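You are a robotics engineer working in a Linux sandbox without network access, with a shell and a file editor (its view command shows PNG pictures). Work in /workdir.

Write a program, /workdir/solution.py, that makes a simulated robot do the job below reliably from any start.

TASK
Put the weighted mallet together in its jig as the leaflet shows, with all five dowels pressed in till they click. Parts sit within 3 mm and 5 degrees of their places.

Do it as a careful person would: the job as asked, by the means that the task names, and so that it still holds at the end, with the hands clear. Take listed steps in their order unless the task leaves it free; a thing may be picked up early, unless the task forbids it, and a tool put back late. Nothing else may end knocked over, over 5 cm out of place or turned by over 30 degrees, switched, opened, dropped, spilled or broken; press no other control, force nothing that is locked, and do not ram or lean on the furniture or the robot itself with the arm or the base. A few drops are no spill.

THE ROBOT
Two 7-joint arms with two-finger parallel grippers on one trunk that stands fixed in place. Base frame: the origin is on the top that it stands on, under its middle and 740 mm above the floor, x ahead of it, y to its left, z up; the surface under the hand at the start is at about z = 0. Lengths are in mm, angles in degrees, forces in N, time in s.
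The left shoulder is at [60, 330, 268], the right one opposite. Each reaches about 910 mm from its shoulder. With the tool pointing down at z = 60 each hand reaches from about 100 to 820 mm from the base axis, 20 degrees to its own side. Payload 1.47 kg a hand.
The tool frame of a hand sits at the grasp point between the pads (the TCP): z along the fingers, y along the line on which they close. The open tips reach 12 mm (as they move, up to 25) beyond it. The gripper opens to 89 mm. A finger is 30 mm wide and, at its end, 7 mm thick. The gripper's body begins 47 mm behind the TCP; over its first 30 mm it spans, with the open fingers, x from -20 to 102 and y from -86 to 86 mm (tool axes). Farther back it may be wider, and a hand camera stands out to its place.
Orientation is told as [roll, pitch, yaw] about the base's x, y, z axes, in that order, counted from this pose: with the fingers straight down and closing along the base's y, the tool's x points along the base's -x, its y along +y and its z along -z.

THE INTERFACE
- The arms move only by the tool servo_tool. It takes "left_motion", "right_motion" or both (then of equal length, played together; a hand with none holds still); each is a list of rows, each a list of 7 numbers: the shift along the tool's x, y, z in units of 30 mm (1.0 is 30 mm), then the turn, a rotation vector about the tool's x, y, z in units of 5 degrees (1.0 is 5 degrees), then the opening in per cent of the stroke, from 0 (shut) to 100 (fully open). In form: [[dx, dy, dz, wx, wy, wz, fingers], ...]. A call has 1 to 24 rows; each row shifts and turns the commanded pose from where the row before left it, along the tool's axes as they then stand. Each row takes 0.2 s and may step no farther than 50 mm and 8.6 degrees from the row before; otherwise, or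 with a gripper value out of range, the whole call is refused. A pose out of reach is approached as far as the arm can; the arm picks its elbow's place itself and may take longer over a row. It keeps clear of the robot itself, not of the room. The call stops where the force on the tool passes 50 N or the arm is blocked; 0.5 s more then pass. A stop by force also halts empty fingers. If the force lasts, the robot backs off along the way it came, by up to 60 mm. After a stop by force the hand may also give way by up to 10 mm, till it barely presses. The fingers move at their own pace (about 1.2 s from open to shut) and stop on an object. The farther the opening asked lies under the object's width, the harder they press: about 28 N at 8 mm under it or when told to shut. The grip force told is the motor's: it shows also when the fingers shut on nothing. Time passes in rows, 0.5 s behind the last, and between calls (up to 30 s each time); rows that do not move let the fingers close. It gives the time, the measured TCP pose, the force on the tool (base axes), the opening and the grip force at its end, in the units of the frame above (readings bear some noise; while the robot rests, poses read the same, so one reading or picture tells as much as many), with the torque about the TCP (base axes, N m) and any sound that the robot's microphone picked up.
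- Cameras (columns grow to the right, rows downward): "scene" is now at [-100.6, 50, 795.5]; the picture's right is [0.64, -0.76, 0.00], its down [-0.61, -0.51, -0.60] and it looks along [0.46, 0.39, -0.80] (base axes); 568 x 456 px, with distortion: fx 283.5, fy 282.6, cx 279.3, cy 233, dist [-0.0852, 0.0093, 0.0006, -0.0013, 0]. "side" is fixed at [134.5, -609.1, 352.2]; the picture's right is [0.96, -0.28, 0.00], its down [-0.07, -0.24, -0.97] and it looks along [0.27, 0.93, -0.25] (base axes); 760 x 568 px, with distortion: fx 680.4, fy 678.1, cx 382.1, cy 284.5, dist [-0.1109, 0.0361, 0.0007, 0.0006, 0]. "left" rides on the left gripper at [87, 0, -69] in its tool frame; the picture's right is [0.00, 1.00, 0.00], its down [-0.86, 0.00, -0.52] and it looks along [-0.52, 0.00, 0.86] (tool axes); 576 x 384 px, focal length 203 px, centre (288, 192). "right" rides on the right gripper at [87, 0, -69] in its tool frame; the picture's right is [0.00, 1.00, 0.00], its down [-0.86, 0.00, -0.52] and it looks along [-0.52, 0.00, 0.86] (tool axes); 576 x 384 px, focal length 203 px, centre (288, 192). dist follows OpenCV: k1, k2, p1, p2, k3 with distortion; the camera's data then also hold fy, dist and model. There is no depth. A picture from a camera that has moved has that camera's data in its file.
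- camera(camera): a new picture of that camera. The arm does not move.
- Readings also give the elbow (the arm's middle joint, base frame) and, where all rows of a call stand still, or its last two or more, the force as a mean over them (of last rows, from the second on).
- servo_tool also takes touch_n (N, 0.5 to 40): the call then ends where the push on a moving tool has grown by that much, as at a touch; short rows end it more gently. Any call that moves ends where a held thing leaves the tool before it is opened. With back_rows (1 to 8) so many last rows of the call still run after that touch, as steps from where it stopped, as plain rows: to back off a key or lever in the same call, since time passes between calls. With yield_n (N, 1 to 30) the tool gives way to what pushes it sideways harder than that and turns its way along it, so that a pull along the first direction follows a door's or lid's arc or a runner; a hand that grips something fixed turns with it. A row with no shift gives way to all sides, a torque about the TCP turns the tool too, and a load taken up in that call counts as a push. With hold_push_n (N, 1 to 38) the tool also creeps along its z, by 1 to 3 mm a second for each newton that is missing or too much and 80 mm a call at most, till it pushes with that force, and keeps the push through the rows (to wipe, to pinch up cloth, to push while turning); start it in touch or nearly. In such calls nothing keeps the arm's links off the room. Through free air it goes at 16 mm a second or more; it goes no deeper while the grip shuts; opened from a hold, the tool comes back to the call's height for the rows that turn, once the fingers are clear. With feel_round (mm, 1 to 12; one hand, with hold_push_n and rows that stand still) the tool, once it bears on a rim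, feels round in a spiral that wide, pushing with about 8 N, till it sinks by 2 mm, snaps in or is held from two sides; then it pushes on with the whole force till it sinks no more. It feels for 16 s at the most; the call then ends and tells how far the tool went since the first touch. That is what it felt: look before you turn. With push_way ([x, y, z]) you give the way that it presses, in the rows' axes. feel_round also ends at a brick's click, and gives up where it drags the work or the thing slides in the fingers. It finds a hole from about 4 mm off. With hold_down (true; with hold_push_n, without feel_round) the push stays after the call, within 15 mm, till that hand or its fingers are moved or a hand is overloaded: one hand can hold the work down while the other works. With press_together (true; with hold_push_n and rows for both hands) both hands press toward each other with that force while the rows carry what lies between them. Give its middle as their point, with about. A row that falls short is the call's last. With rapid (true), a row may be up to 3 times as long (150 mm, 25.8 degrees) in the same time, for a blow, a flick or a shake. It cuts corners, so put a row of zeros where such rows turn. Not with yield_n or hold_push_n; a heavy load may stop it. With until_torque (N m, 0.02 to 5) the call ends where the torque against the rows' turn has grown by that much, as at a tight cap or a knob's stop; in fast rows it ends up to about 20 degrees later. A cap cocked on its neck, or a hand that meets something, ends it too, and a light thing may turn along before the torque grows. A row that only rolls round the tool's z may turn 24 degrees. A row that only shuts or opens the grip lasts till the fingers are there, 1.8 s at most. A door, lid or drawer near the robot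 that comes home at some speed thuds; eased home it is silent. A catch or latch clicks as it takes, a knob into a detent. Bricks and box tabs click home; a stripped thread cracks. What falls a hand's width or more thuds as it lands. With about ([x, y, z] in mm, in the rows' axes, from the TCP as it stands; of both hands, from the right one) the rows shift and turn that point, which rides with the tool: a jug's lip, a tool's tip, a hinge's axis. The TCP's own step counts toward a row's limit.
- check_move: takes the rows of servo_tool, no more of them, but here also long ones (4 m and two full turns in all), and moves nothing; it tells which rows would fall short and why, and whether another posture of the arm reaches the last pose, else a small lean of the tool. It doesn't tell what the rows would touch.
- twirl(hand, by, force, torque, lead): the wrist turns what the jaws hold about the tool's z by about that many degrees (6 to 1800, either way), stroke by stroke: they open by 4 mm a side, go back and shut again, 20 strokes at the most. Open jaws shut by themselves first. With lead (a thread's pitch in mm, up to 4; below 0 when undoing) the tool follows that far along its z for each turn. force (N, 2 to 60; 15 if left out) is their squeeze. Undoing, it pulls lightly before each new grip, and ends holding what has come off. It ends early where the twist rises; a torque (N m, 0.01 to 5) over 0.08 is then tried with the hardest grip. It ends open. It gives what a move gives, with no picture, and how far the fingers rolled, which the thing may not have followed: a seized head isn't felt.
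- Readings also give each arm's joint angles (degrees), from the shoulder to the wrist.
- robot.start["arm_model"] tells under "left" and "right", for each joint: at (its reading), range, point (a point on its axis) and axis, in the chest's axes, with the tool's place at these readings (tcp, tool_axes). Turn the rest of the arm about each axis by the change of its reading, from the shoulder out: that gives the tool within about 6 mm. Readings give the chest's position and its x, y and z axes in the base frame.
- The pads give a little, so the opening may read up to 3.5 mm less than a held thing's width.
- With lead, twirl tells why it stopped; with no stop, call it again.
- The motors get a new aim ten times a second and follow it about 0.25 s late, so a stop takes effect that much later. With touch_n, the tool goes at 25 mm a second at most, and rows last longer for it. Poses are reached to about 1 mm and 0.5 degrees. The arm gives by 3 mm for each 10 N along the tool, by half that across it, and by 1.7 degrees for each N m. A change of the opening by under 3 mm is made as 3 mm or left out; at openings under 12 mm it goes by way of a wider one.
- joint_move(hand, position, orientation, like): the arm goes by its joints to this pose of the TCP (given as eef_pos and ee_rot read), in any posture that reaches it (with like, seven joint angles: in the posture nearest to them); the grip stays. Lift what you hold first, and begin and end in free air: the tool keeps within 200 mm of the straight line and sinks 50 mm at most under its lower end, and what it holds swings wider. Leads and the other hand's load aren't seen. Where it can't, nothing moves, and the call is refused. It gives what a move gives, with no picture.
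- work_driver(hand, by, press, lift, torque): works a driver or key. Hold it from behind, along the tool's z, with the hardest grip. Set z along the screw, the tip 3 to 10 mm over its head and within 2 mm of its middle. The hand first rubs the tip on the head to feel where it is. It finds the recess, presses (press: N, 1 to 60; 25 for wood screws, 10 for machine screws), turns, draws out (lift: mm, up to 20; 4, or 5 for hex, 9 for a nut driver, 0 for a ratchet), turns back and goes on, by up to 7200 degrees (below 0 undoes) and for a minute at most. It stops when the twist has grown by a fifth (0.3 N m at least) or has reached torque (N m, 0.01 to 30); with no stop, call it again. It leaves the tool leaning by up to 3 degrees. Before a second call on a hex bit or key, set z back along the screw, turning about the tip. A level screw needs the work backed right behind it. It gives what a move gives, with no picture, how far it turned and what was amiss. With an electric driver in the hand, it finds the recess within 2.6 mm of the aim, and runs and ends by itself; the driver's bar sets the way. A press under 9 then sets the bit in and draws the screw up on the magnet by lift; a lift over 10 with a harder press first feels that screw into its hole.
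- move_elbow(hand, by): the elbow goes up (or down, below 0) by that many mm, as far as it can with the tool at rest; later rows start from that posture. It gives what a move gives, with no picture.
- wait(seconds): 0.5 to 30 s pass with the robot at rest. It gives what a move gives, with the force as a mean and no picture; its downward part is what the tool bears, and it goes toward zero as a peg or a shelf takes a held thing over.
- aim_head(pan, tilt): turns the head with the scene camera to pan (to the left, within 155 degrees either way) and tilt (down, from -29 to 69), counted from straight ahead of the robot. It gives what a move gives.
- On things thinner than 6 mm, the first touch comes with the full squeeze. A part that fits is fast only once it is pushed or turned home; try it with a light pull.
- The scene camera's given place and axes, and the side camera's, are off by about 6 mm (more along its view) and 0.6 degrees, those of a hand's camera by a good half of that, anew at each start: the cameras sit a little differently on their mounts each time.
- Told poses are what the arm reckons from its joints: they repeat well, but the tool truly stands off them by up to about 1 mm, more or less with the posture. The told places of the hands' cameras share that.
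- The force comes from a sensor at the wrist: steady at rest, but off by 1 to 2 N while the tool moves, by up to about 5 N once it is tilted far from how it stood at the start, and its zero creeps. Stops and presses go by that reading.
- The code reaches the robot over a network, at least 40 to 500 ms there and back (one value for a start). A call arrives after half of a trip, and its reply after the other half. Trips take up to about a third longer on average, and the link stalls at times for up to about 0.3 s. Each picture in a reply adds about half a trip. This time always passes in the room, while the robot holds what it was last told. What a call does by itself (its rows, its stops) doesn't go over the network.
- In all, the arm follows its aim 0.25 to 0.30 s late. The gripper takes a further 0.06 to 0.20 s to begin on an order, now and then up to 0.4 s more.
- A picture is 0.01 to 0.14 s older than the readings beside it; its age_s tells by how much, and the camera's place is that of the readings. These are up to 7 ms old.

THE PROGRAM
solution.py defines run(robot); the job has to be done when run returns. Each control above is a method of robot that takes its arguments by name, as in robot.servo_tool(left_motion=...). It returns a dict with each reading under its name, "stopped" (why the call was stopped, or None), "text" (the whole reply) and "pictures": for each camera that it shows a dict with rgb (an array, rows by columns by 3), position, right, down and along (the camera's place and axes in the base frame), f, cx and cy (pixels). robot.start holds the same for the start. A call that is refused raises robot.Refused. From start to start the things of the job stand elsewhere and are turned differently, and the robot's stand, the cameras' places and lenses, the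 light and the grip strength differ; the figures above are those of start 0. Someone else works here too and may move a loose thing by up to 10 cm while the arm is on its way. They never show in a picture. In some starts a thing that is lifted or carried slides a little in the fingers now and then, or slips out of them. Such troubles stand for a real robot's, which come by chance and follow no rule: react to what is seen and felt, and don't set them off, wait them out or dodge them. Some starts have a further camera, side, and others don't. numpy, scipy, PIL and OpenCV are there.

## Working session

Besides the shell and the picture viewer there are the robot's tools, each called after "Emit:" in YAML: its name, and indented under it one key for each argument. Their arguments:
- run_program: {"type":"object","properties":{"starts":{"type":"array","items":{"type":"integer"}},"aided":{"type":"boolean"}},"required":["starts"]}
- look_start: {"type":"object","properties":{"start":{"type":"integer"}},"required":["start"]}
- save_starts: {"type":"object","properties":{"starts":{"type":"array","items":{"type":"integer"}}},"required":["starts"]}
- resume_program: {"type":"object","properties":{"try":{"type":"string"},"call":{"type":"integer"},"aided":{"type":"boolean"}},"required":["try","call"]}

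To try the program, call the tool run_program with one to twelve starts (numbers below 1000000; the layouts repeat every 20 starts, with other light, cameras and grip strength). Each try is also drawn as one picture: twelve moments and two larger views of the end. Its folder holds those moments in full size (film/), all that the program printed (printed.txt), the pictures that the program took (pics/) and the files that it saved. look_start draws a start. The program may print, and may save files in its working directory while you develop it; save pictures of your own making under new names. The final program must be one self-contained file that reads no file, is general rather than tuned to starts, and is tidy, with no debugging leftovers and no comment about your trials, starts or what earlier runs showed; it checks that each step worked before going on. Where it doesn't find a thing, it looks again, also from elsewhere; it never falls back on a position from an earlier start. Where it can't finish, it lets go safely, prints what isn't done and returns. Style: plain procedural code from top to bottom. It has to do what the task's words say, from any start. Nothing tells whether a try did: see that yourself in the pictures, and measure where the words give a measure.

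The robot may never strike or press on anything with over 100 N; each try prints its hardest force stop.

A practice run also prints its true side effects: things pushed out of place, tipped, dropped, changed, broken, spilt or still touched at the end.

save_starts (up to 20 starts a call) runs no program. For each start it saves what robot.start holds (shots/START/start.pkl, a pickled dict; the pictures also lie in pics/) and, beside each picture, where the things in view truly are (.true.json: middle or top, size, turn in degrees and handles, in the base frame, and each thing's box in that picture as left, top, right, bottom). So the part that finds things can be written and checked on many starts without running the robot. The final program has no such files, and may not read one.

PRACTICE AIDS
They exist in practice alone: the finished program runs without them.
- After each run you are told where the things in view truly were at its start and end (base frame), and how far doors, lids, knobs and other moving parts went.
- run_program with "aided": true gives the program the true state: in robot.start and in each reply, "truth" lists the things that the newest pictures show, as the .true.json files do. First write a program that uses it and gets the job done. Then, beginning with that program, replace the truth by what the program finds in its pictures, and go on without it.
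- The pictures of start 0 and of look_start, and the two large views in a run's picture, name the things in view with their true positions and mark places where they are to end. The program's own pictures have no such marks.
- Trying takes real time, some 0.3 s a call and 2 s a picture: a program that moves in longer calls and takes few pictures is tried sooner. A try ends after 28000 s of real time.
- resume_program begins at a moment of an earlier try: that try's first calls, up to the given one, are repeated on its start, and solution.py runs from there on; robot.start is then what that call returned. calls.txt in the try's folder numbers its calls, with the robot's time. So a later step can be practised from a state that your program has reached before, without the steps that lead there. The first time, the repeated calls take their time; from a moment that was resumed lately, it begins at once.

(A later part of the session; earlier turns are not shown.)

Emit:
run_program:
  starts: [3010,3011,3012,3013,3014,3015,3016,3017,3018,3019]

```text
start 3010: the program ran to its end; ended at 900 s after 502 calls; force stops 0; side effects: none; picture: runs/043_start3010/film.png
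truly, at the start (base frame, mm): marked cheek middle [179.0, 460.0, 9.0], turned 137.0 degrees; mallet handle middle [336.0, 290.0, 11.0], turned -96.0 degrees; red cheek middle [422.0, 416.0, 9.0], turned 172.0 degrees; core block middle [177.0, 20.0, 11.0], turned -156.0 degrees; brass weight middle [255.0, -14.0, 11.0], turned -153.0 degrees; core block middle [399.0, -130.0, 11.0], turned -163.0 degrees; brass weight middle [334.0, 52.0, 11.0], turned 176.0 degrees; dowel middle [308.0, 12.0, 31.0], turned -90.0 degrees; dowel middle [344.0, -32.0, 31.0], turned -90.0 degrees; dowel middle [380.0, 12.0, 31.0], turned -90.0 degrees; dowel middle [416.0, -32.0, 31.0], turned -90.0 degrees; dowel middle [452.0, 12.0, 31.0], turned -90.0 degrees; leaflet middle [658.0, 231.0, 133.0], turned -86.0 degrees; vice screw middle [376.0, -251.0, 18.0], turned -89.0 degrees
truly, at the end (base frame, mm): marked cheek middle [466.0, 150.0, 17.0], turned -90.0 degrees; mallet handle middle [371.0, 150.0, 37.0], turned -90.0 degrees; red cheek middle [466.0, 150.0, 57.0], turned -90.0 degrees; core block middle [466.0, 192.0, 37.0], turned -91.0 degrees; brass weight middle [466.0, 192.0, 37.0], turned -142.0 degrees; core block middle [466.0, 109.0, 37.0], turned -90.0 degrees; brass weight middle [466.0, 109.0, 37.0], turned -101.0 degrees; dowel middle [446.0, 191.0, 38.0], turned -81.0 degrees; dowel middle [446.0, 109.0, 38.0], turned -84.0 degrees; dowel middle [466.0, 150.0, 38.0], turned -84.0 degrees; dowel middle [485.0, 191.0, 38.0], turned -85.0 degrees; dowel middle [485.0, 109.0, 39.0], turned -59.0 degrees; leaflet middle [658.0, 231.0, 133.0], turned -86.0 degrees; vice screw middle [376.0, -386.0, 18.0], turned -88.0 degrees; vice screw middle [376.0, -321.0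, 18.0], turned -91.0 degrees; vice screw middle [376.0, -251.0, 18.0], turned -89.0 degrees
Trying again, as the weight slipped out of the fingers.
The mallet is put together.

start 3011: the program ran to its end; ended at 745 s after 474 calls; force stops 0; side effects: none; picture: runs/043_start3011/film.png
truly, at the start (base frame, mm): marked cheek middle [175.0, 608.0, 9.0], turned 135.0 degrees; mallet handle middle [393.0, 511.0, 11.0], turned -102.0 degrees; red cheek middle [446.0, 664.0, 9.0], turned 130.0 degrees; core block middle [186.0, 236.0, 11.0], turned 16.0 degrees; brass weight middle [433.0, 96.0, 11.0], turned 23.0 degrees; core block middle [571.0, 101.0, 11.0], turned 58.0 degrees; brass weight middle [270.0, 237.0, 11.0], turned -111.0 degrees; dowel middle [308.0, 212.0, 31.0], turned -90.0 degrees; dowel middle [344.0, 168.0, 31.0], turned -90.0 degrees; dowel middle [380.0, 212.0, 31.0], turned -90.0 degrees; dowel middle [416.0, 168.0, 31.0], turned -90.0 degrees; dowel middle [452.0, 212.0, 31.0], turned -90.0 degrees; vice screw middle [376.0, -51.0, 18.0], turned -89.0 degrees; vice screw middle [376.0, -121.0, 18.0], turned -91.0 degrees; vice screw middle [376.0, -186.0, 18.0], turned -88.0 degrees; leaflet middle [664.0, 427.0, 133.0], turned -86.0 degrees
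truly, at the end (base frame, mm): marked cheek middle [466.0, 349.0, 17.0], turned -90.0 degrees; mallet handle middle [371.0, 349.0, 37.0], turned -90.0 degrees; red cheek middle [466.0, 349.0, 57.0], turned -90.0 degrees; core block middle [466.0, 390.0, 37.0], turned 90.0 degrees; brass weight middle [466.0, 309.0, 37.0], turned 24.0 degrees; core block middle [466.0, 308.0, 37.0], turned 90.0 degrees; brass weight middle [466.0, 391.0, 37.0], turned -109.0 degrees; dowel middle [446.0, 390.0, 40.0], turned -88.0 degrees; dowel middle [446.0, 308.0, 40.0], turned -89.0 degrees; dowel middle [466.0, 349.0, 38.0], turned -83.0 degrees; dowel middle [485.0, 390.0, 39.0], turned -91.0 degrees; dowel middle [485.0, 308.0, 40.0], turned -89.0 degrees; leaflet middle [664.0, 427.0, 133.0], turned -86.0 degrees; padauk socket knob middle [365.0, -532.0, 17.0], turned -68.0 degrees; vice screw middle [376.0, -186.0, 18.0], turned -88.0 degrees; walnut socket knob middle [365.0, -668.0, 17.0], turned -79.0 degrees
The mallet is put together.

start 3012: the program ran to its end; ended at 939 s after 535 calls; force stops 0; side effects: none; picture: runs/043_start3012/film.png
truly, at the start (base frame, mm): marked cheek middle [240.0, 547.0, 9.0], turned -49.0 degrees; mallet handle middle [298.0, 385.0, 11.0], turned -84.0 degrees; red cheek middle [441.0, 514.0, 9.0], turned -94.0 degrees; core block middle [385.0, -67.0, 11.0], turned 37.0 degrees; brass weight middle [479.0, 33.0, 11.0], turned -133.0 degrees; core block middle [508.0, -72.0, 11.0], turned -50.0 degrees; brass weight middle [252.0, -37.0, 11.0], turned 69.0 degrees; dowel middle [308.0, 112.0, 31.0], turned -90.0 degrees; dowel middle [344.0, 68.0, 31.0], turned -90.0 degrees; dowel middle [380.0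, 112.0, 31.0], turned -90.0 degrees; dowel middle [416.0, 68.0, 31.0], turned -90.0 degrees; dowel middle [452.0, 112.0, 31.0], turned -90.0 degrees; vice screw middle [376.0, -151.0, 18.0], turned -89.0 degrees; leaflet middle [662.0, 256.0, 133.0], turned -94.0 degrees; vice screw middle [376.0, -221.0, 18.0], turned -91.0 degrees; vice screw middle [376.0, -286.0, 18.0], turned -88.0 degrees
truly, at the end (base frame, mm): marked cheek middle [466.0, 251.0, 17.0], turned 90.0 degrees; mallet handle middle [372.0, 250.0, 37.0], turned -90.0 degrees; red cheek middle [465.0, 251.0, 57.0], turned -91.0 degrees; core block middle [466.0, 292.0, 37.0], turned 89.0 degrees; brass weight middle [466.0, 210.0, 37.0], turned -87.0 degrees; core block middle [466.0, 210.0, 37.0], turned 89.0 degrees; brass weight middle [466.0, 292.0, 37.0], turned 70.0 degrees; dowel middle [446.0, 292.0, 39.0], turned -89.0 degrees; dowel middle [446.0, 210.0, 39.0], turned -84.0 degrees; dowel middle [466.0, 251.0, 39.0], turned -91.0 degrees; dowel middle [485.0, 292.0, 39.0], turned -91.0 degrees; dowel middle [485.0, 210.0, 39.0], turned -87.0 degrees; leaflet middle [662.0, 256.0, 133.0], turned -94.0 degrees; vice screw middle [376.0, -286.0, 18.0], turned -88.0 degrees; vice screw middle [376.0, -221.0, 18.0], turned -91.0 degrees; padauk socket knob middle [365.0, -632.0, 17.0], turned -68.0 degrees
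Trying again, as the fingers did not close on the block.
Trying again, as the fingers did not get down to the block.
Trying again, as the fingers did not get down to the block.
Trying again, as the fingers did not get down to the block.
The mallet is put together.

start 3013: the program ran to its end; ended at 2684 s after 1091 calls; force stops 0; side effects: none; picture: runs/043_start3013/film.png
truly, at the start (base frame, mm): marked cheek middle [248.0, 364.0, 9.0], turned -82.0 degrees; mallet handle middle [306.0, 241.0, 11.0], turned -89.0 degrees; red cheek middle [463.0, 385.0, 9.0], turned -163.0 degrees; core block middle [132.0, -4.0, 11.0], turned -144.0 degrees; brass weight middle [512.0, -186.0, 11.0], turned 65.0 degrees; core block middle [417.0, -209.0, 11.0], turned 116.0 degrees; brass weight middle [166.0, -256.0, 11.0], turned 8.0 degrees; dowel middle [258.0, -38.0, 31.0], turned -90.0 degrees; dowel middle [294.0, -82.0, 31.0], turned -90.0 degrees; dowel middle [330.0, -38.0, 31.0], turned -90.0 degrees; dowel middle [366.0, -82.0, 31.0], turned -90.0 degrees; dowel middle [402.0, -38.0, 31.0], turned -90.0 degrees; leaflet middle [615.0, 81.0, 133.0], turned -90.0 degrees; vice screw middle [326.0, -301.0, 18.0], turned -89.0 degrees; vice screw middle [326.0, -371.0, 18.0], turned -91.0 degrees
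truly, at the end (base frame, mm): marked cheek middle [416.0, 99.0, 17.0], turned -90.0 degrees; mallet handle middle [306.0, 241.0, 11.0], turned -89.0 degrees; red cheek middle [462.0, 386.0, 9.0], turned -163.0 degrees; core block middle [132.0, -4.0, 11.0], turned -144.0 degrees; brass weight middle [512.0, -186.0, 11.0], turned 65.0 degrees; core block middle [417.0, -209.0, 11.0], turned 116.0 degrees; brass weight middle [166.0, -256.0, 11.0], turned 8.0 degrees; dowel middle [385.0, 143.0, 31.0], turned 86.0 degrees; dowel middle [294.0, -82.0, 31.0], turned -90.0 degrees; dowel middle [330.0, -38.0, 31.0], turned -90.0 degrees; dowel middle [366.0, -82.0, 31.0], turned -90.0 degrees; dowel middle [402.0, -38.0, 31.0], turned -90.0 degrees; vice screw middle [326.0, -436.0, 18.0], turned -88.0 degrees; vice screw middle [326.0, -371.0, 18.0], turned -91.0 degrees; vice screw middle [326.0, -301.0, 18.0], turned -89.0 degrees; leaflet middle [624.0, -610.0, 133.0], turned -90.0 degrees
Trying again, as the fingers did not close on the marked cheek.
Trying again, as the marked cheek slipped out of the fingers.
Trying again, as the dowel is not to be seen in its place.
Trying again, as the dowel was not found.
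Trying again, as the dowel was not found.
Trying again, as the fingers did not get down to the dowel.
Trying again, as the fingers did not get down to the dowel.
Trying again, as the fingers did not close on the dowel.
Trying again, as the dowel is not to be seen in its place.
Trying again, as there is no way to take hold of the dowel.
Trying again, as the dowel was not found.
Trying again, as the dowel was not found.
Trying again, as the dowel was not found.
Trying again, as the dowel was not found.
Trying again, as the dowel was not found.
Trying again, as the dowel was not found.
Giving up, as the dowel could not be put in its place. Not in place: dowel, dowel, dowel, dowel, dowel, handle, block, block, weight, weight, red cheek

start 3014: the program ran to its end; ended at 754 s after 485 calls; force stops 0; side effects: none; picture: runs/043_start3014/film.png
truly, at the start (base frame, mm): marked cheek middle [176.0, 264.0, 9.0], turned -105.0 degrees; mallet handle middle [459.0, 423.0, 11.0], turned -168.0 degrees; red cheek middle [282.0, 452.0, 9.0], turned 130.0 degrees; core block middle [177.0, -146.0, 11.0], turned 55.0 degrees; brass weight middle [525.0, -129.0, 11.0], turned 6.0 degrees; core block middle [524.0, 49.0, 11.0], turned -111.0 degrees; brass weight middle [183.0, 31.0, 11.0], turned -138.0 degrees; dowel middle [308.0, 62.0, 31.0], turned -90.0 degrees; dowel middle [344.0, 18.0, 31.0], turned -90.0 degrees; dowel middle [380.0, 62.0, 31.0], turned -90.0 degrees; dowel middle [416.0, 18.0, 31.0], turned -90.0 degrees; dowel middle [452.0, 62.0, 31.0], turned -90.0 degrees; vice screw middle [376.0, -201.0, 18.0], turned -89.0 degrees; vice screw middle [376.0, -271.0, 18.0], turned -91.0 degrees; leaflet middle [678.0, 189.0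, 133.0], turned -89.0 degrees; vice screw middle [376.0, -336.0, 18.0], turned -88.0 degrees
truly, at the end (base frame, mm): marked cheek middle [465.0, 200.0, 17.0], turned -90.0 degrees; mallet handle middle [370.0, 200.0, 37.0], turned -90.0 degrees; red cheek middle [465.0, 200.0, 57.0], turned -90.0 degrees; core block middle [465.0, 241.0, 37.0], turned 90.0 degrees; brass weight middle [465.0, 159.0, 37.0], turned 12.0 degrees; core block middle [465.0, 159.0, 37.0], turned -90.0 degrees; brass weight middle [465.0, 242.0, 37.0], turned -140.0 degrees; dowel middle [445.0, 241.0, 39.0], turned -90.0 degrees; dowel middle [445.0, 159.0, 39.0], turned -90.0 degrees; dowel middle [465.0, 200.0, 39.0], turned -85.0 degrees; dowel middle [484.0, 241.0, 39.0], turned -90.0 degrees; dowel middle [484.0, 159.0, 38.0], turned -85.0 degrees; leaflet middle [678.0, 189.0, 133.0], turned -89.0 degrees; vice screw middle [376.0, -336.0, 18.0], turned -88.0 degrees; vice screw middle [376.0, -271.0, 18.0], turned -91.0 degrees; vice screw middle [376.0, -201.0, 18.0], turned -89.0 degrees
The mallet is put together.

start 3015: the program ran to its end; ended at 810 s after 461 calls; force stops 0; side effects: none; picture: runs/043_start3015/film.png
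truly, at the start (base frame, mm): marked cheek middle [234.0, 378.0, 9.0], turned 179.0 degrees; mallet handle middle [310.0, 248.0, 11.0], turned -89.0 degrees; red cheek middle [387.0, 368.0, 9.0], turned 82.0 degrees; core block middle [285.0, -201.0, 11.0], turned -9.0 degrees; brass weight middle [179.0, -200.0, 11.0], turned -156.0 degrees; core block middle [398.0, -153.0, 11.0], turned 124.0 degrees; brass weight middle [149.0, -103.0, 11.0], turned -163.0 degrees; dowel middle [258.0, -38.0, 31.0], turned -90.0 degrees; dowel middle [294.0, -82.0, 31.0], turned -90.0 degrees; dowel middle [330.0, -38.0, 31.0], turned -90.0 degrees; dowel middle [366.0, -82.0, 31.0], turned -90.0 degrees; dowel middle [402.0, -38.0, 31.0], turned -90.0 degrees; leaflet middle [619.0, 117.0, 133.0], turned -89.0 degrees; vice screw middle [326.0, -301.0, 18.0], turned -89.0 degrees; vice screw middle [326.0, -371.0, 18.0], turned -91.0 degrees; vice screw middle [326.0, -436.0, 18.0], turned -88.0 degrees
truly, at the end (base frame, mm): marked cheek middle [415.0, 100.0, 17.0], turned -90.0 degrees; mallet handle middle [321.0, 100.0, 37.0], turned -90.0 degrees; red cheek middle [415.0, 101.0, 57.0], turned 90.0 degrees; core block middle [416.0, 141.0, 37.0], turned 91.0 degrees; brass weight middle [415.0, 60.0, 37.0], turned -167.0 degrees; core block middle [416.0, 59.0, 37.0], turned -90.0 degrees; brass weight middle [416.0, 141.0, 37.0], turned -169.0 degrees; dowel middle [396.0, 141.0, 39.0], turned -83.0 degrees; dowel middle [396.0, 59.0, 39.0], turned -90.0 degrees; dowel middle [415.0, 100.0, 39.0], turned -90.0 degrees; dowel middle [435.0, 141.0, 39.0], turned -83.0 degrees; dowel middle [435.0, 59.0, 39.0], turned -89.0 degrees; leaflet middle [619.0, 117.0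, 133.0], turned -89.0 degrees; vice screw middle [326.0, -436.0, 18.0], turned -88.0 degrees; vice screw middle [326.0, -371.0, 18.0], turned -91.0 degrees; vice screw middle [326.0, -301.0, 18.0], turned -89.0 degrees
The mallet is put together.

start 3016: the program ran to its end; ended at 887 s after 468 calls; force stops 0; side effects: none; picture: runs/043_start3016/film.png
truly, at the start (base frame, mm): marked cheek middle [215.0, 410.0, 9.0], turned -17.0 degrees; mallet handle middle [422.0, 311.0, 11.0], turned -96.0 degrees; red cheek middle [424.0, 424.0, 9.0], turned 85.0 degrees; core block middle [151.0, -7.0, 11.0], turned -90.0 degrees; brass weight middle [257.0, -38.0, 11.0], turned -91.0 degrees; core block middle [189.0, -235.0, 11.0], turned 49.0 degrees; brass weight middle [435.0, -130.0, 11.0], turned 142.0 degrees; dowel middle [308.0, 12.0, 31.0], turned -90.0 degrees; dowel middle [344.0, -32.0, 31.0], turned -90.0 degrees; dowel middle [380.0, 12.0, 31.0], turned -90.0 degrees; dowel middle [416.0, -32.0, 31.0], turned -90.0 degrees; dowel middle [452.0, 12.0, 31.0], turned -90.0 degrees; vice screw middle [376.0, -251.0, 18.0], turned -89.0 degrees; leaflet middle [673.0, 87.0, 133.0], turned -88.0 degrees; vice screw middle [376.0, -321.0, 18.0], turned -91.0 degrees; vice screw middle [376.0, -386.0, 18.0], turned -88.0 degrees
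truly, at the end (base frame, mm): marked cheek middle [465.0, 150.0, 17.0], turned 90.0 degrees; mallet handle middle [371.0, 150.0, 37.0], turned -90.0 degrees; red cheek middle [465.0, 150.0, 57.0], turned 90.0 degrees; core block middle [465.0, 192.0, 37.0], turned -90.0 degrees; brass weight middle [465.0, 191.0, 37.0], turned -92.0 degrees; core block middle [465.0, 109.0, 37.0], turned 90.0 degrees; brass weight middle [465.0, 109.0, 37.0], turned 149.0 degrees; dowel middle [446.0, 191.0, 39.0], turned -84.0 degrees; dowel middle [445.0, 109.0, 38.0], turned -84.0 degrees; dowel middle [465.0, 150.0, 38.0], turned -85.0 degrees; dowel middle [485.0, 191.0, 38.0], turned -83.0 degrees; dowel middle [484.0, 109.0, 39.0], turned -90.0 degrees; leaflet middle [673.0, 87.0, 133.0], turned -88.0 degrees; vice screw middle [376.0, -386.0, 18.0], turned -88.0 degrees; vice screw middle [376.0, -321.0, 18.0], turned -91.0 degrees; vice screw middle [376.0, -251.0, 18.0], turned -89.0 degrees
The mallet is put together.

start 3017: the program ran to its end; ended at 853 s after 501 calls; force stops 0; side effects: none; picture: runs/043_start3017/film.png
truly, at the start (base frame, mm): marked cheek middle [255.0, 324.0, 9.0], turned -14.0 degrees; mallet handle middle [371.0, 225.0, 11.0], turned -91.0 degrees; red cheek middle [398.0, 391.0, 9.0], turned -94.0 degrees; core block middle [187.0, -119.0, 11.0], turned -16.0 degrees; brass weight middle [440.0, -164.0, 11.0], turned -64.0 degrees; core block middle [567.0, -138.0, 11.0], turned 83.0 degrees; brass weight middle [123.0, -19.0, 11.0], turned 51.0 degrees; dowel middle [308.0, -38.0, 31.0], turned -90.0 degrees; dowel middle [344.0, -82.0, 31.0], turned -90.0 degrees; dowel middle [380.0, -38.0,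 31.0], turned -90.0 degrees; dowel middle [416.0, -82.0, 31.0], turned -90.0 degrees; dowel middle [452.0, -38.0, 31.0], turned -90.0 degrees; vice screw middle [376.0, -301.0, 18.0], turned -89.0 degrees; leaflet middle [672.0, 131.0, 133.0], turned -90.0 degrees; vice screw middle [376.0, -371.0, 18.0], turned -91.0 degrees; vice screw middle [376.0, -436.0, 18.0], turned -88.0 degrees
truly, at the end (base frame, mm): marked cheek middle [465.0, 100.0, 17.0], turned 90.0 degrees; mallet handle middle [370.0, 99.0, 37.0], turned -90.0 degrees; red cheek middle [465.0, 99.0, 57.0], turned -90.0 degrees; core block middle [464.0, 140.0, 37.0], turned 90.0 degrees; brass weight middle [465.0, 59.0, 37.0], turned -61.0 degrees; core block middle [465.0, 59.0, 37.0], turned 90.0 degrees; brass weight middle [464.0, 140.0, 37.0], turned 57.0 degrees; dowel middle [445.0, 141.0, 39.0], turned -90.0 degrees; dowel middle [445.0, 59.0, 39.0], turned -90.0 degrees; dowel middle [465.0, 100.0, 39.0], turned -86.0 degrees; dowel middle [484.0, 141.0, 39.0], turned -56.0 degrees; dowel middle [484.0, 59.0, 39.0], turned -90.0 degrees; leaflet middle [672.0, 131.0, 133.0], turned -90.0 degrees; vice screw middle [376.0, -436.0, 18.0], turned -88.0 degrees; vice screw middle [376.0, -371.0, 18.0], turned -91.0 degrees; vice screw middle [376.0, -301.0, 18.0], turned -89.0 degrees
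The mallet is put together.

start 3018: the program ran to its end; ended at 908 s after 531 calls; force stops 0; side effects: none; picture: runs/043_start3018/film.png
truly, at the start (base frame, mm): marked cheek middle [153.0, 143.0, 9.0], turned -102.0 degrees; mallet handle middle [377.0, 252.0, 11.0], turned -95.0 degrees; red cheek middle [450.0, 376.0, 9.0], turned -107.0 degrees; core block middle [155.0, -202.0, 11.0], turned -126.0 degrees; brass weight middle [210.0, -118.0, 11.0], turned -37.0 degrees; core block middle [457.0, -201.0, 11.0], turned 72.0 degrees; brass weight middle [632.0, -208.0, 11.0], turned -33.0 degrees; dowel middle [308.0, -38.0, 31.0], turned -90.0 degrees; dowel middle [344.0, -82.0, 31.0], turned -90.0 degrees; dowel middle [380.0, -38.0, 31.0], turned -90.0 degrees; dowel middle [416.0, -82.0, 31.0], turned -90.0 degrees; dowel middle [452.0, -38.0, 31.0], turned -90.0 degrees; leaflet middle [659.0, 133.0, 133.0], turned -96.0 degrees; vice screw middle [376.0, -301.0, 18.0], turned -89.0 degrees; vice screw middle [376.0, -371.0, 18.0], turned -91.0 degrees; vice screw middle [376.0, -436.0, 18.0], turned -88.0 degrees
truly, at the end (base frame, mm): marked cheek middle [465.0, 100.0, 17.0], turned -90.0 degrees; mallet handle middle [370.0, 100.0, 37.0], turned -90.0 degrees; red cheek middle [465.0, 100.0, 57.0], turned 90.0 degrees; core block middle [465.0, 142.0, 37.0], turned -90.0 degrees; brass weight middle [465.0, 142.0, 37.0], turned -29.0 degrees; core block middle [465.0, 60.0, 37.0], turned 90.0 degrees; brass weight middle [465.0, 60.0, 37.0], turned -36.0 degrees; dowel middle [445.0, 142.0, 38.0], turned -84.0 degrees; dowel middle [445.0, 60.0, 39.0], turned -90.0 degrees; dowel middle [465.0, 101.0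, 39.0], turned -86.0 degrees; dowel middle [484.0, 142.0, 39.0], turned -90.0 degrees; dowel middle [484.0, 60.0, 40.0], turned -87.0 degrees; leaflet middle [659.0, 133.0, 133.0], turned -96.0 degrees; vice screw middle [376.0, -436.0, 18.0], turned -88.0 degrees; vice screw middle [376.0, -371.0, 18.0], turned -91.0 degrees; vice screw middle [376.0, -301.0, 18.0], turned -89.0 degrees
Trying again, as the marked cheek slipped out of the fingers.
The mallet is put together.

start 3019: the program ran to its end; ended at 690 s after 463 calls; force stops 0; side effects: none; picture: runs/043_start3019/film.png
truly, at the start (base frame, mm): marked cheek middle [171.0, 458.0, 9.0], turned 110.0 degrees; mallet handle middle [368.0, 357.0, 11.0], turned -97.0 degrees; red cheek middle [461.0, 496.0, 9.0], turned -26.0 degrees; core block middle [277.0, -49.0, 11.0], turned 85.0 degrees; brass weight middle [282.0, -134.0, 11.0], turned -51.0 degrees; core block middle [237.0, 32.0, 11.0], turned 178.0 degrees; brass weight middle [473.0, -82.0, 11.0], turned 125.0 degrees; dowel middle [308.0, 62.0, 31.0], turned -90.0 degrees; dowel middle [344.0, 18.0, 31.0], turned -90.0 degrees; dowel middle [380.0, 62.0, 31.0], turned -90.0 degrees; dowel middle [416.0, 18.0, 31.0], turned -90.0 degrees; dowel middle [452.0, 62.0, 31.0], turned -90.0 degrees; leaflet middle [647.0, 145.0, 133.0], turned -97.0 degrees; vice screw middle [376.0, -201.0, 18.0], turned -89.0 degrees; vice screw middle [376.0, -271.0, 18.0], turned -91.0 degrees; vice screw middle [376.0, -336.0, 18.0], turned -88.0 degrees
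truly, at the end (base frame, mm): marked cheek middle [465.0, 200.0, 17.0], turned -90.0 degrees; mallet handle middle [371.0, 200.0, 37.0], turned -90.0 degrees; red cheek middle [466.0, 201.0, 57.0], turned 90.0 degrees; core block middle [465.0, 160.0, 37.0], turned 90.0 degrees; brass weight middle [466.0, 242.0, 37.0], turned -59.0 degrees; core block middle [466.0, 242.0, 37.0], turned -90.0 degrees; brass weight middle [465.0, 161.0, 37.0], turned 122.0 degrees; dowel middle [446.0, 242.0, 39.0], turned -85.0 degrees; dowel middle [446.0, 160.0, 39.0], turned -82.0 degrees; dowel middle [465.0, 200.0, 38.0], turned -84.0 degrees; dowel middle [485.0, 241.0, 39.0], turned -91.0 degrees; dowel middle [485.0, 159.0, 39.0], turned -90.0 degrees; leaflet middle [647.0, 145.0, 133.0], turned -97.0 degrees; vice screw middle [376.0, -336.0, 18.0], turned -88.0 degrees; vice screw middle [376.0, -271.0, 18.0], turned -91.0 degrees; vice screw middle [376.0, -201.0, 18.0], turned -89.0 degrees
The mallet is put together.
```

View /workdir/runs/043_start3013/film.png

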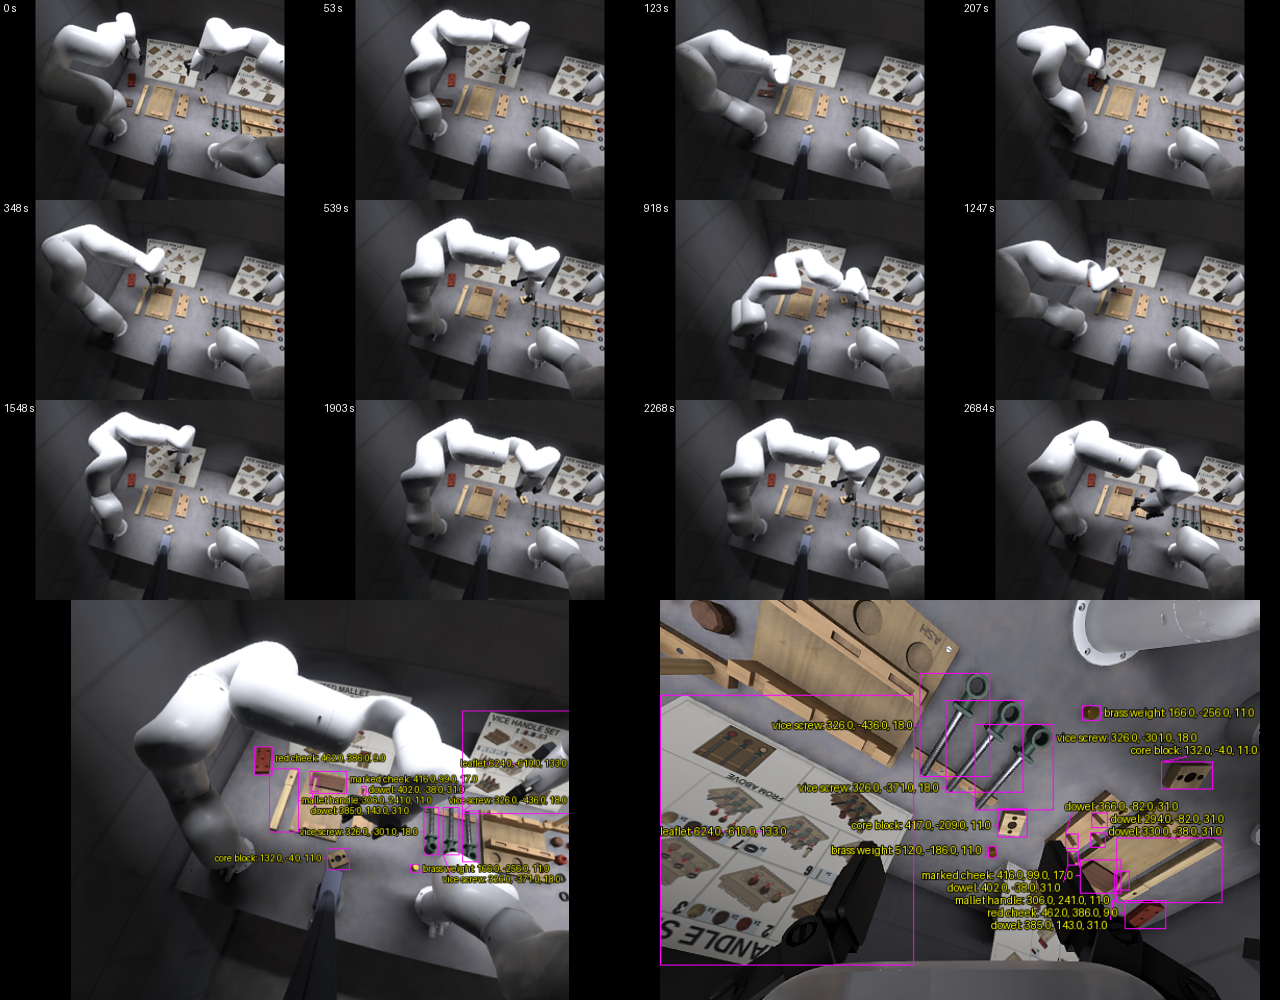

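```bash
cd /workdir && ls runs/043_start3013/pics | wc -l && ls runs/043_start3013/pics | head -150 | tr '\n' ' ' && sed -n 60,330p runs/043_start3013/calls.txt | tr '\n' ';'
```

```text
558
000_left.json 000_left.png 000_right.json 000_right.png 000_scene.json 000_scene.png 000_side.json 000_side.png 011_left.json 011_left.png 015_left.json 015_left.png 019_left.json 019_left.png 024_left.json 024_left.png 028_left.json 028_left.png 034_left.json 034_left.png 038_left.json 038_left.png 046_left.json 046_left.png 058_left.json 058_left.png 067_left.json 067_left.png 080_left.json 080_left.png 084_left.json 084_left.png 087_left.json 087_left.png 092_left.json 092_left.png 095_left.json 095_left.png 099_left.json 099_left.png 1001_left.json 1001_left.png 1004_left.json 1004_left.png 1009_left.json 1009_left.png 1012_left.json 1012_left.png 1016_left.json 1016_left.png 1019_left.json 1019_left.png 1022_left.json 1022_left.png 1026_left.json 1026_left.png 1029_left.json 1029_left.png 1032_left.json 1032_left.png 1036_left.json 1036_left.png 1039_left.json 1039_left.png 1042_left.json 1042_left.png 1047_left.json 1047_left.png 104_left.json 104_left.png 1050_left.json 1050_left.png 1055_left.json 1055_left.png 1058_left.json 1058_left.png 1062_left.json 1062_left.png 1065_left.json 1065_left.png 1068_left.json 1068_left.png 1071_left.json 1071_left.png 1076_left.json 1076_left.png 1079_left.json 1079_left.png 1084_left.json 1084_left.png 1087_left.json 1087_left.png 1092_left.json 1092_left.png 1095_left.json 1095_left.png 1098_left.json 1098_left.png 1102_left.json 1102_left.png 1105_left.json 1105_left.png 1108_left.json 1108_left.png 1112_left.json 1112_left.png 1115_left.json 1115_left.png 1120_left.json 1120_left.png 1123_left.json 1123_left.png 1128_left.json 1128_left.png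 1131_left.json 1131_left.png 1134_left.json 1134_left.png 1137_left.json 1137_left.png 113_left.json 113_left.png 1142_left.json 1142_left.png 1145_left.json 1145_left.png 1149_left.json 1149_left.png 1153_left.json 1153_left.png 117_left.json 117_left.png 126_left.json 126_left.png 130_left.json 130_left.png 139_left.json 139_left.png 142_left.json 142_left.png 145_left.json 145_left.png 148_left.json 148_left.png 156_left.json 156_left.png 159_left.json 159_left.png 162_left.json 162_left.png 60 148.5 s joint_move;61 151.1 s joint_move;62 152.2 s wait;63 152.3 s camera;64 154.8 s joint_move;65 155.9 s wait;66 156.1 s camera;67 158.5 s joint_move;68 159.6 s wait;69 159.7 s camera;70 170.7 s joint_move;71 172.9 s joint_move;72 174.0 s wait;73 174.1 s camera;74 176.6 s joint_move;75 177.7 s wait;76 177.8 s camera;77 180.3 s joint_move;78 181.4 s wait;79 181.5 s camera;80 194.3 s joint_move;81 197.4 s joint_move;82 198.5 s wait;83 198.6 s camera;84 200.8 s servo_tool;85 202.8 s servo_tool;86 206.6 s servo_tool;87 207.8 s servo_tool;88 209.5 s servo_tool;89 211.4 s joint_move;90 212.5 s wait;91 212.6 s camera;92 216.4 s servo_tool;93 217.5 s wait;94 217.6 s camera;95 219.2 s servo_tool;96 221.1 s servo_tool;97 222.3 s servo_tool;98 224.0 s servo_tool;99 225.0 s servo_tool;100 226.3 s servo_tool;101 227.1 s servo_tool;102 228.2 s wait;103 228.3 s camera;104 231.3 s joint_move;105 232.4 s wait;106 232.5 s camera;107 235.7 s servo_tool;108 236.7 s servo_tool;109 239.8 s servo_tool;110 241.2 s servo_tool;111 242.7 s servo_tool;112 245.0 s joint_move;113 246.1 s wait;114 246.2 s camera;115 250.2 s servo_tool;116 251.3 s wait;117 251.4 s camera;118 252.9 s servo_tool;119 254.0 s wait;120 254.1 s camera;121 255.6 s servo_tool;122 256.7 s wait;123 256.8 s camera;124 258.3 s servo_tool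;125 260.1 s servo_tool;126 277.3 s servo_tool;127 278.6 s servo_tool;128 279.7 s wait;129 279.8 s camera;130 281.6 s servo_tool;131 282.7 s wait;132 282.8 s camera;133 284.4 s servo_tool;134 285.5 s wait;135 285.6 s camera;136 287.0 s servo_tool;137 289.1 s servo_tool;138 306.3 s servo_tool;139 307.6 s servo_tool;140 308.7 s wait;141 308.8 s camera;142 310.7 s servo_tool;143 311.8 s wait;144 311.9 s camera;145 313.9 s servo_tool;146 315.0 s wait;147 315.1 s camera;148 317.1 s servo_tool;149 318.2 s wait;150 318.3 s camera;151 319.9 s servo_tool;152 322.3 s servo_tool;153 330.2 s servo_tool;154 331.1 s servo_tool;155 332.3 s servo_tool;156 334.2 s servo_tool;157 335.0 s servo_tool;158 335.9 s joint_move;159 337.2 s servo_tool;160 338.0 s servo_tool;161 340.9 s servo_tool;162 341.7 s servo_tool;163 342.6 s servo_tool;164 343.6 s servo_tool;165 344.4 s servo_tool;166 346.5 s servo_tool;167 347.3 s servo_tool;168 348.4 s wait;169 348.6 s camera;170 351.3 s joint_move;171 352.4 s wait;172 352.5 s camera;173 355.0 s joint_move;174 356.1 s wait;175 356.2 s camera;176 358.6 s joint_move;177 359.7 s wait;178 359.8 s camera;179 376.0 s joint_move;180 378.8 s joint_move;181 379.9 s wait;182 380.0 s camera;183 381.6 s joint_move;184 382.7 s wait;185 382.8 s camera;186 391.7 s joint_move;187 393.8 s joint_move;188 395.9 s joint_move;189 397.0 s wait;190 397.2 s camera;191 399.3 s joint_move;192 400.4 s wait;193 400.5 s camera;194 404.9 s joint_move;195 406.1 s joint_move;196 407.5 s joint_move;197 408.6 s wait;198 408.7 s camera;199 412.6 s joint_move;200 413.7 s wait;201 413.8 s camera;202 445.8 s joint_move;203 446.9 s wait;204 447.0 s camera;205 448.8 s joint_move;206 449.9 s wait;207 450.0 s camera;208 459.9 s joint_move;209 461.8 s joint_move;210 463.5 s joint_move;211 464.6 s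 wait;212 464.7 s camera;213 467.1 s joint_move;214 468.2 s wait;215 468.3 s camera;216 472.0 s joint_move;217 473.4 s joint_move;218 474.5 s wait;219 474.6 s camera;220 478.9 s joint_move;221 480.1 s wait;222 480.2 s camera;223 511.5 s joint_move;224 513.5 s joint_move;225 514.6 s wait;226 514.8 s camera;227 518.0 s joint_move;228 519.1 s wait;229 519.2 s camera;230 521.7 s joint_move;231 522.8 s wait;232 522.9 s camera;233 535.4 s joint_move;234 538.2 s joint_move;235 539.3 s wait;236 539.5 s camera;237 541.1 s joint_move;238 542.2 s wait;239 542.3 s camera;240 549.6 s joint_move;241 551.5 s joint_move;242 553.2 s joint_move;243 554.3 s wait;244 554.4 s camera;245 556.6 s joint_move;246 557.7 s wait;247 557.8 s camera;248 561.7 s joint_move;249 563.0 s joint_move;250 564.5 s joint_move;251 565.6 s wait;252 565.7 s camera;253 569.0 s joint_move;254 570.1 s wait;255 570.2 s camera;256 602.5 s joint_move;257 603.6 s wait;258 603.7 s camera;259 605.3 s joint_move;260 606.4 s wait;261 606.5 s camera;262 611.7 s joint_move;263 613.7 s joint_move;264 616.0 s joint_move;265 617.1 s wait;266 617.2 s camera;267 619.9 s joint_move;268 621.0 s wait;269 621.1 s camera;270 625.3 s joint_move;271 627.8 s joint_move;272 628.9 s wait;273 629.0 s camera;274 632.3 s joint_move;275 633.4 s wait;276 633.5 s camera;277 665.2 s joint_move;278 666.3 s wait;279 666.4 s camera;280 668.8 s joint_move;281 670.0 s wait;282 670.1 s camera;283 672.5 s joint_move;284 673.6 s wait;285 673.7 s camera;286 676.8 s joint_move;287 679.1 s joint_move;288 680.2 s wait;289 680.3 s camera;290 682.8 s joint_move;291 683.9 s wait;292 684.0 s camera;293 686.5 s joint_move;294 687.6 s wait;295 687.8 s camera;296 701.2 s joint_move;297 703.6 s joint_move;298 704.8 s wait;299 704.9 s camera;300 707.3 s joint_move;301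 708.4 s wait;302 708.5 s camera;303 715.9 s joint_move;304 717.5 s joint_move;305 719.6 s joint_move;306 720.7 s wait;307 720.8 s camera;308 722.9 s joint_move;309 724.0 s wait;310 724.1 s camera;311 727.9 s joint_move;312 729.5 s joint_move;313 730.6 s wait;314 730.7 s camera;315 735.5 s joint_move;316 736.6 s wait;317 736.7 s camera;318 769.4 s joint_move;319 770.5 s wait;320 770.6 s camera;321 773.9 s joint_move;322 775.0 s wait;323 775.1 s camera;324 777.6 s joint_move;325 778.7 s wait;326 778.8 s camera;327 782.5 s joint_move;328 784.8 s joint_move;329 785.9 s wait;330 786.0 s camera;
```

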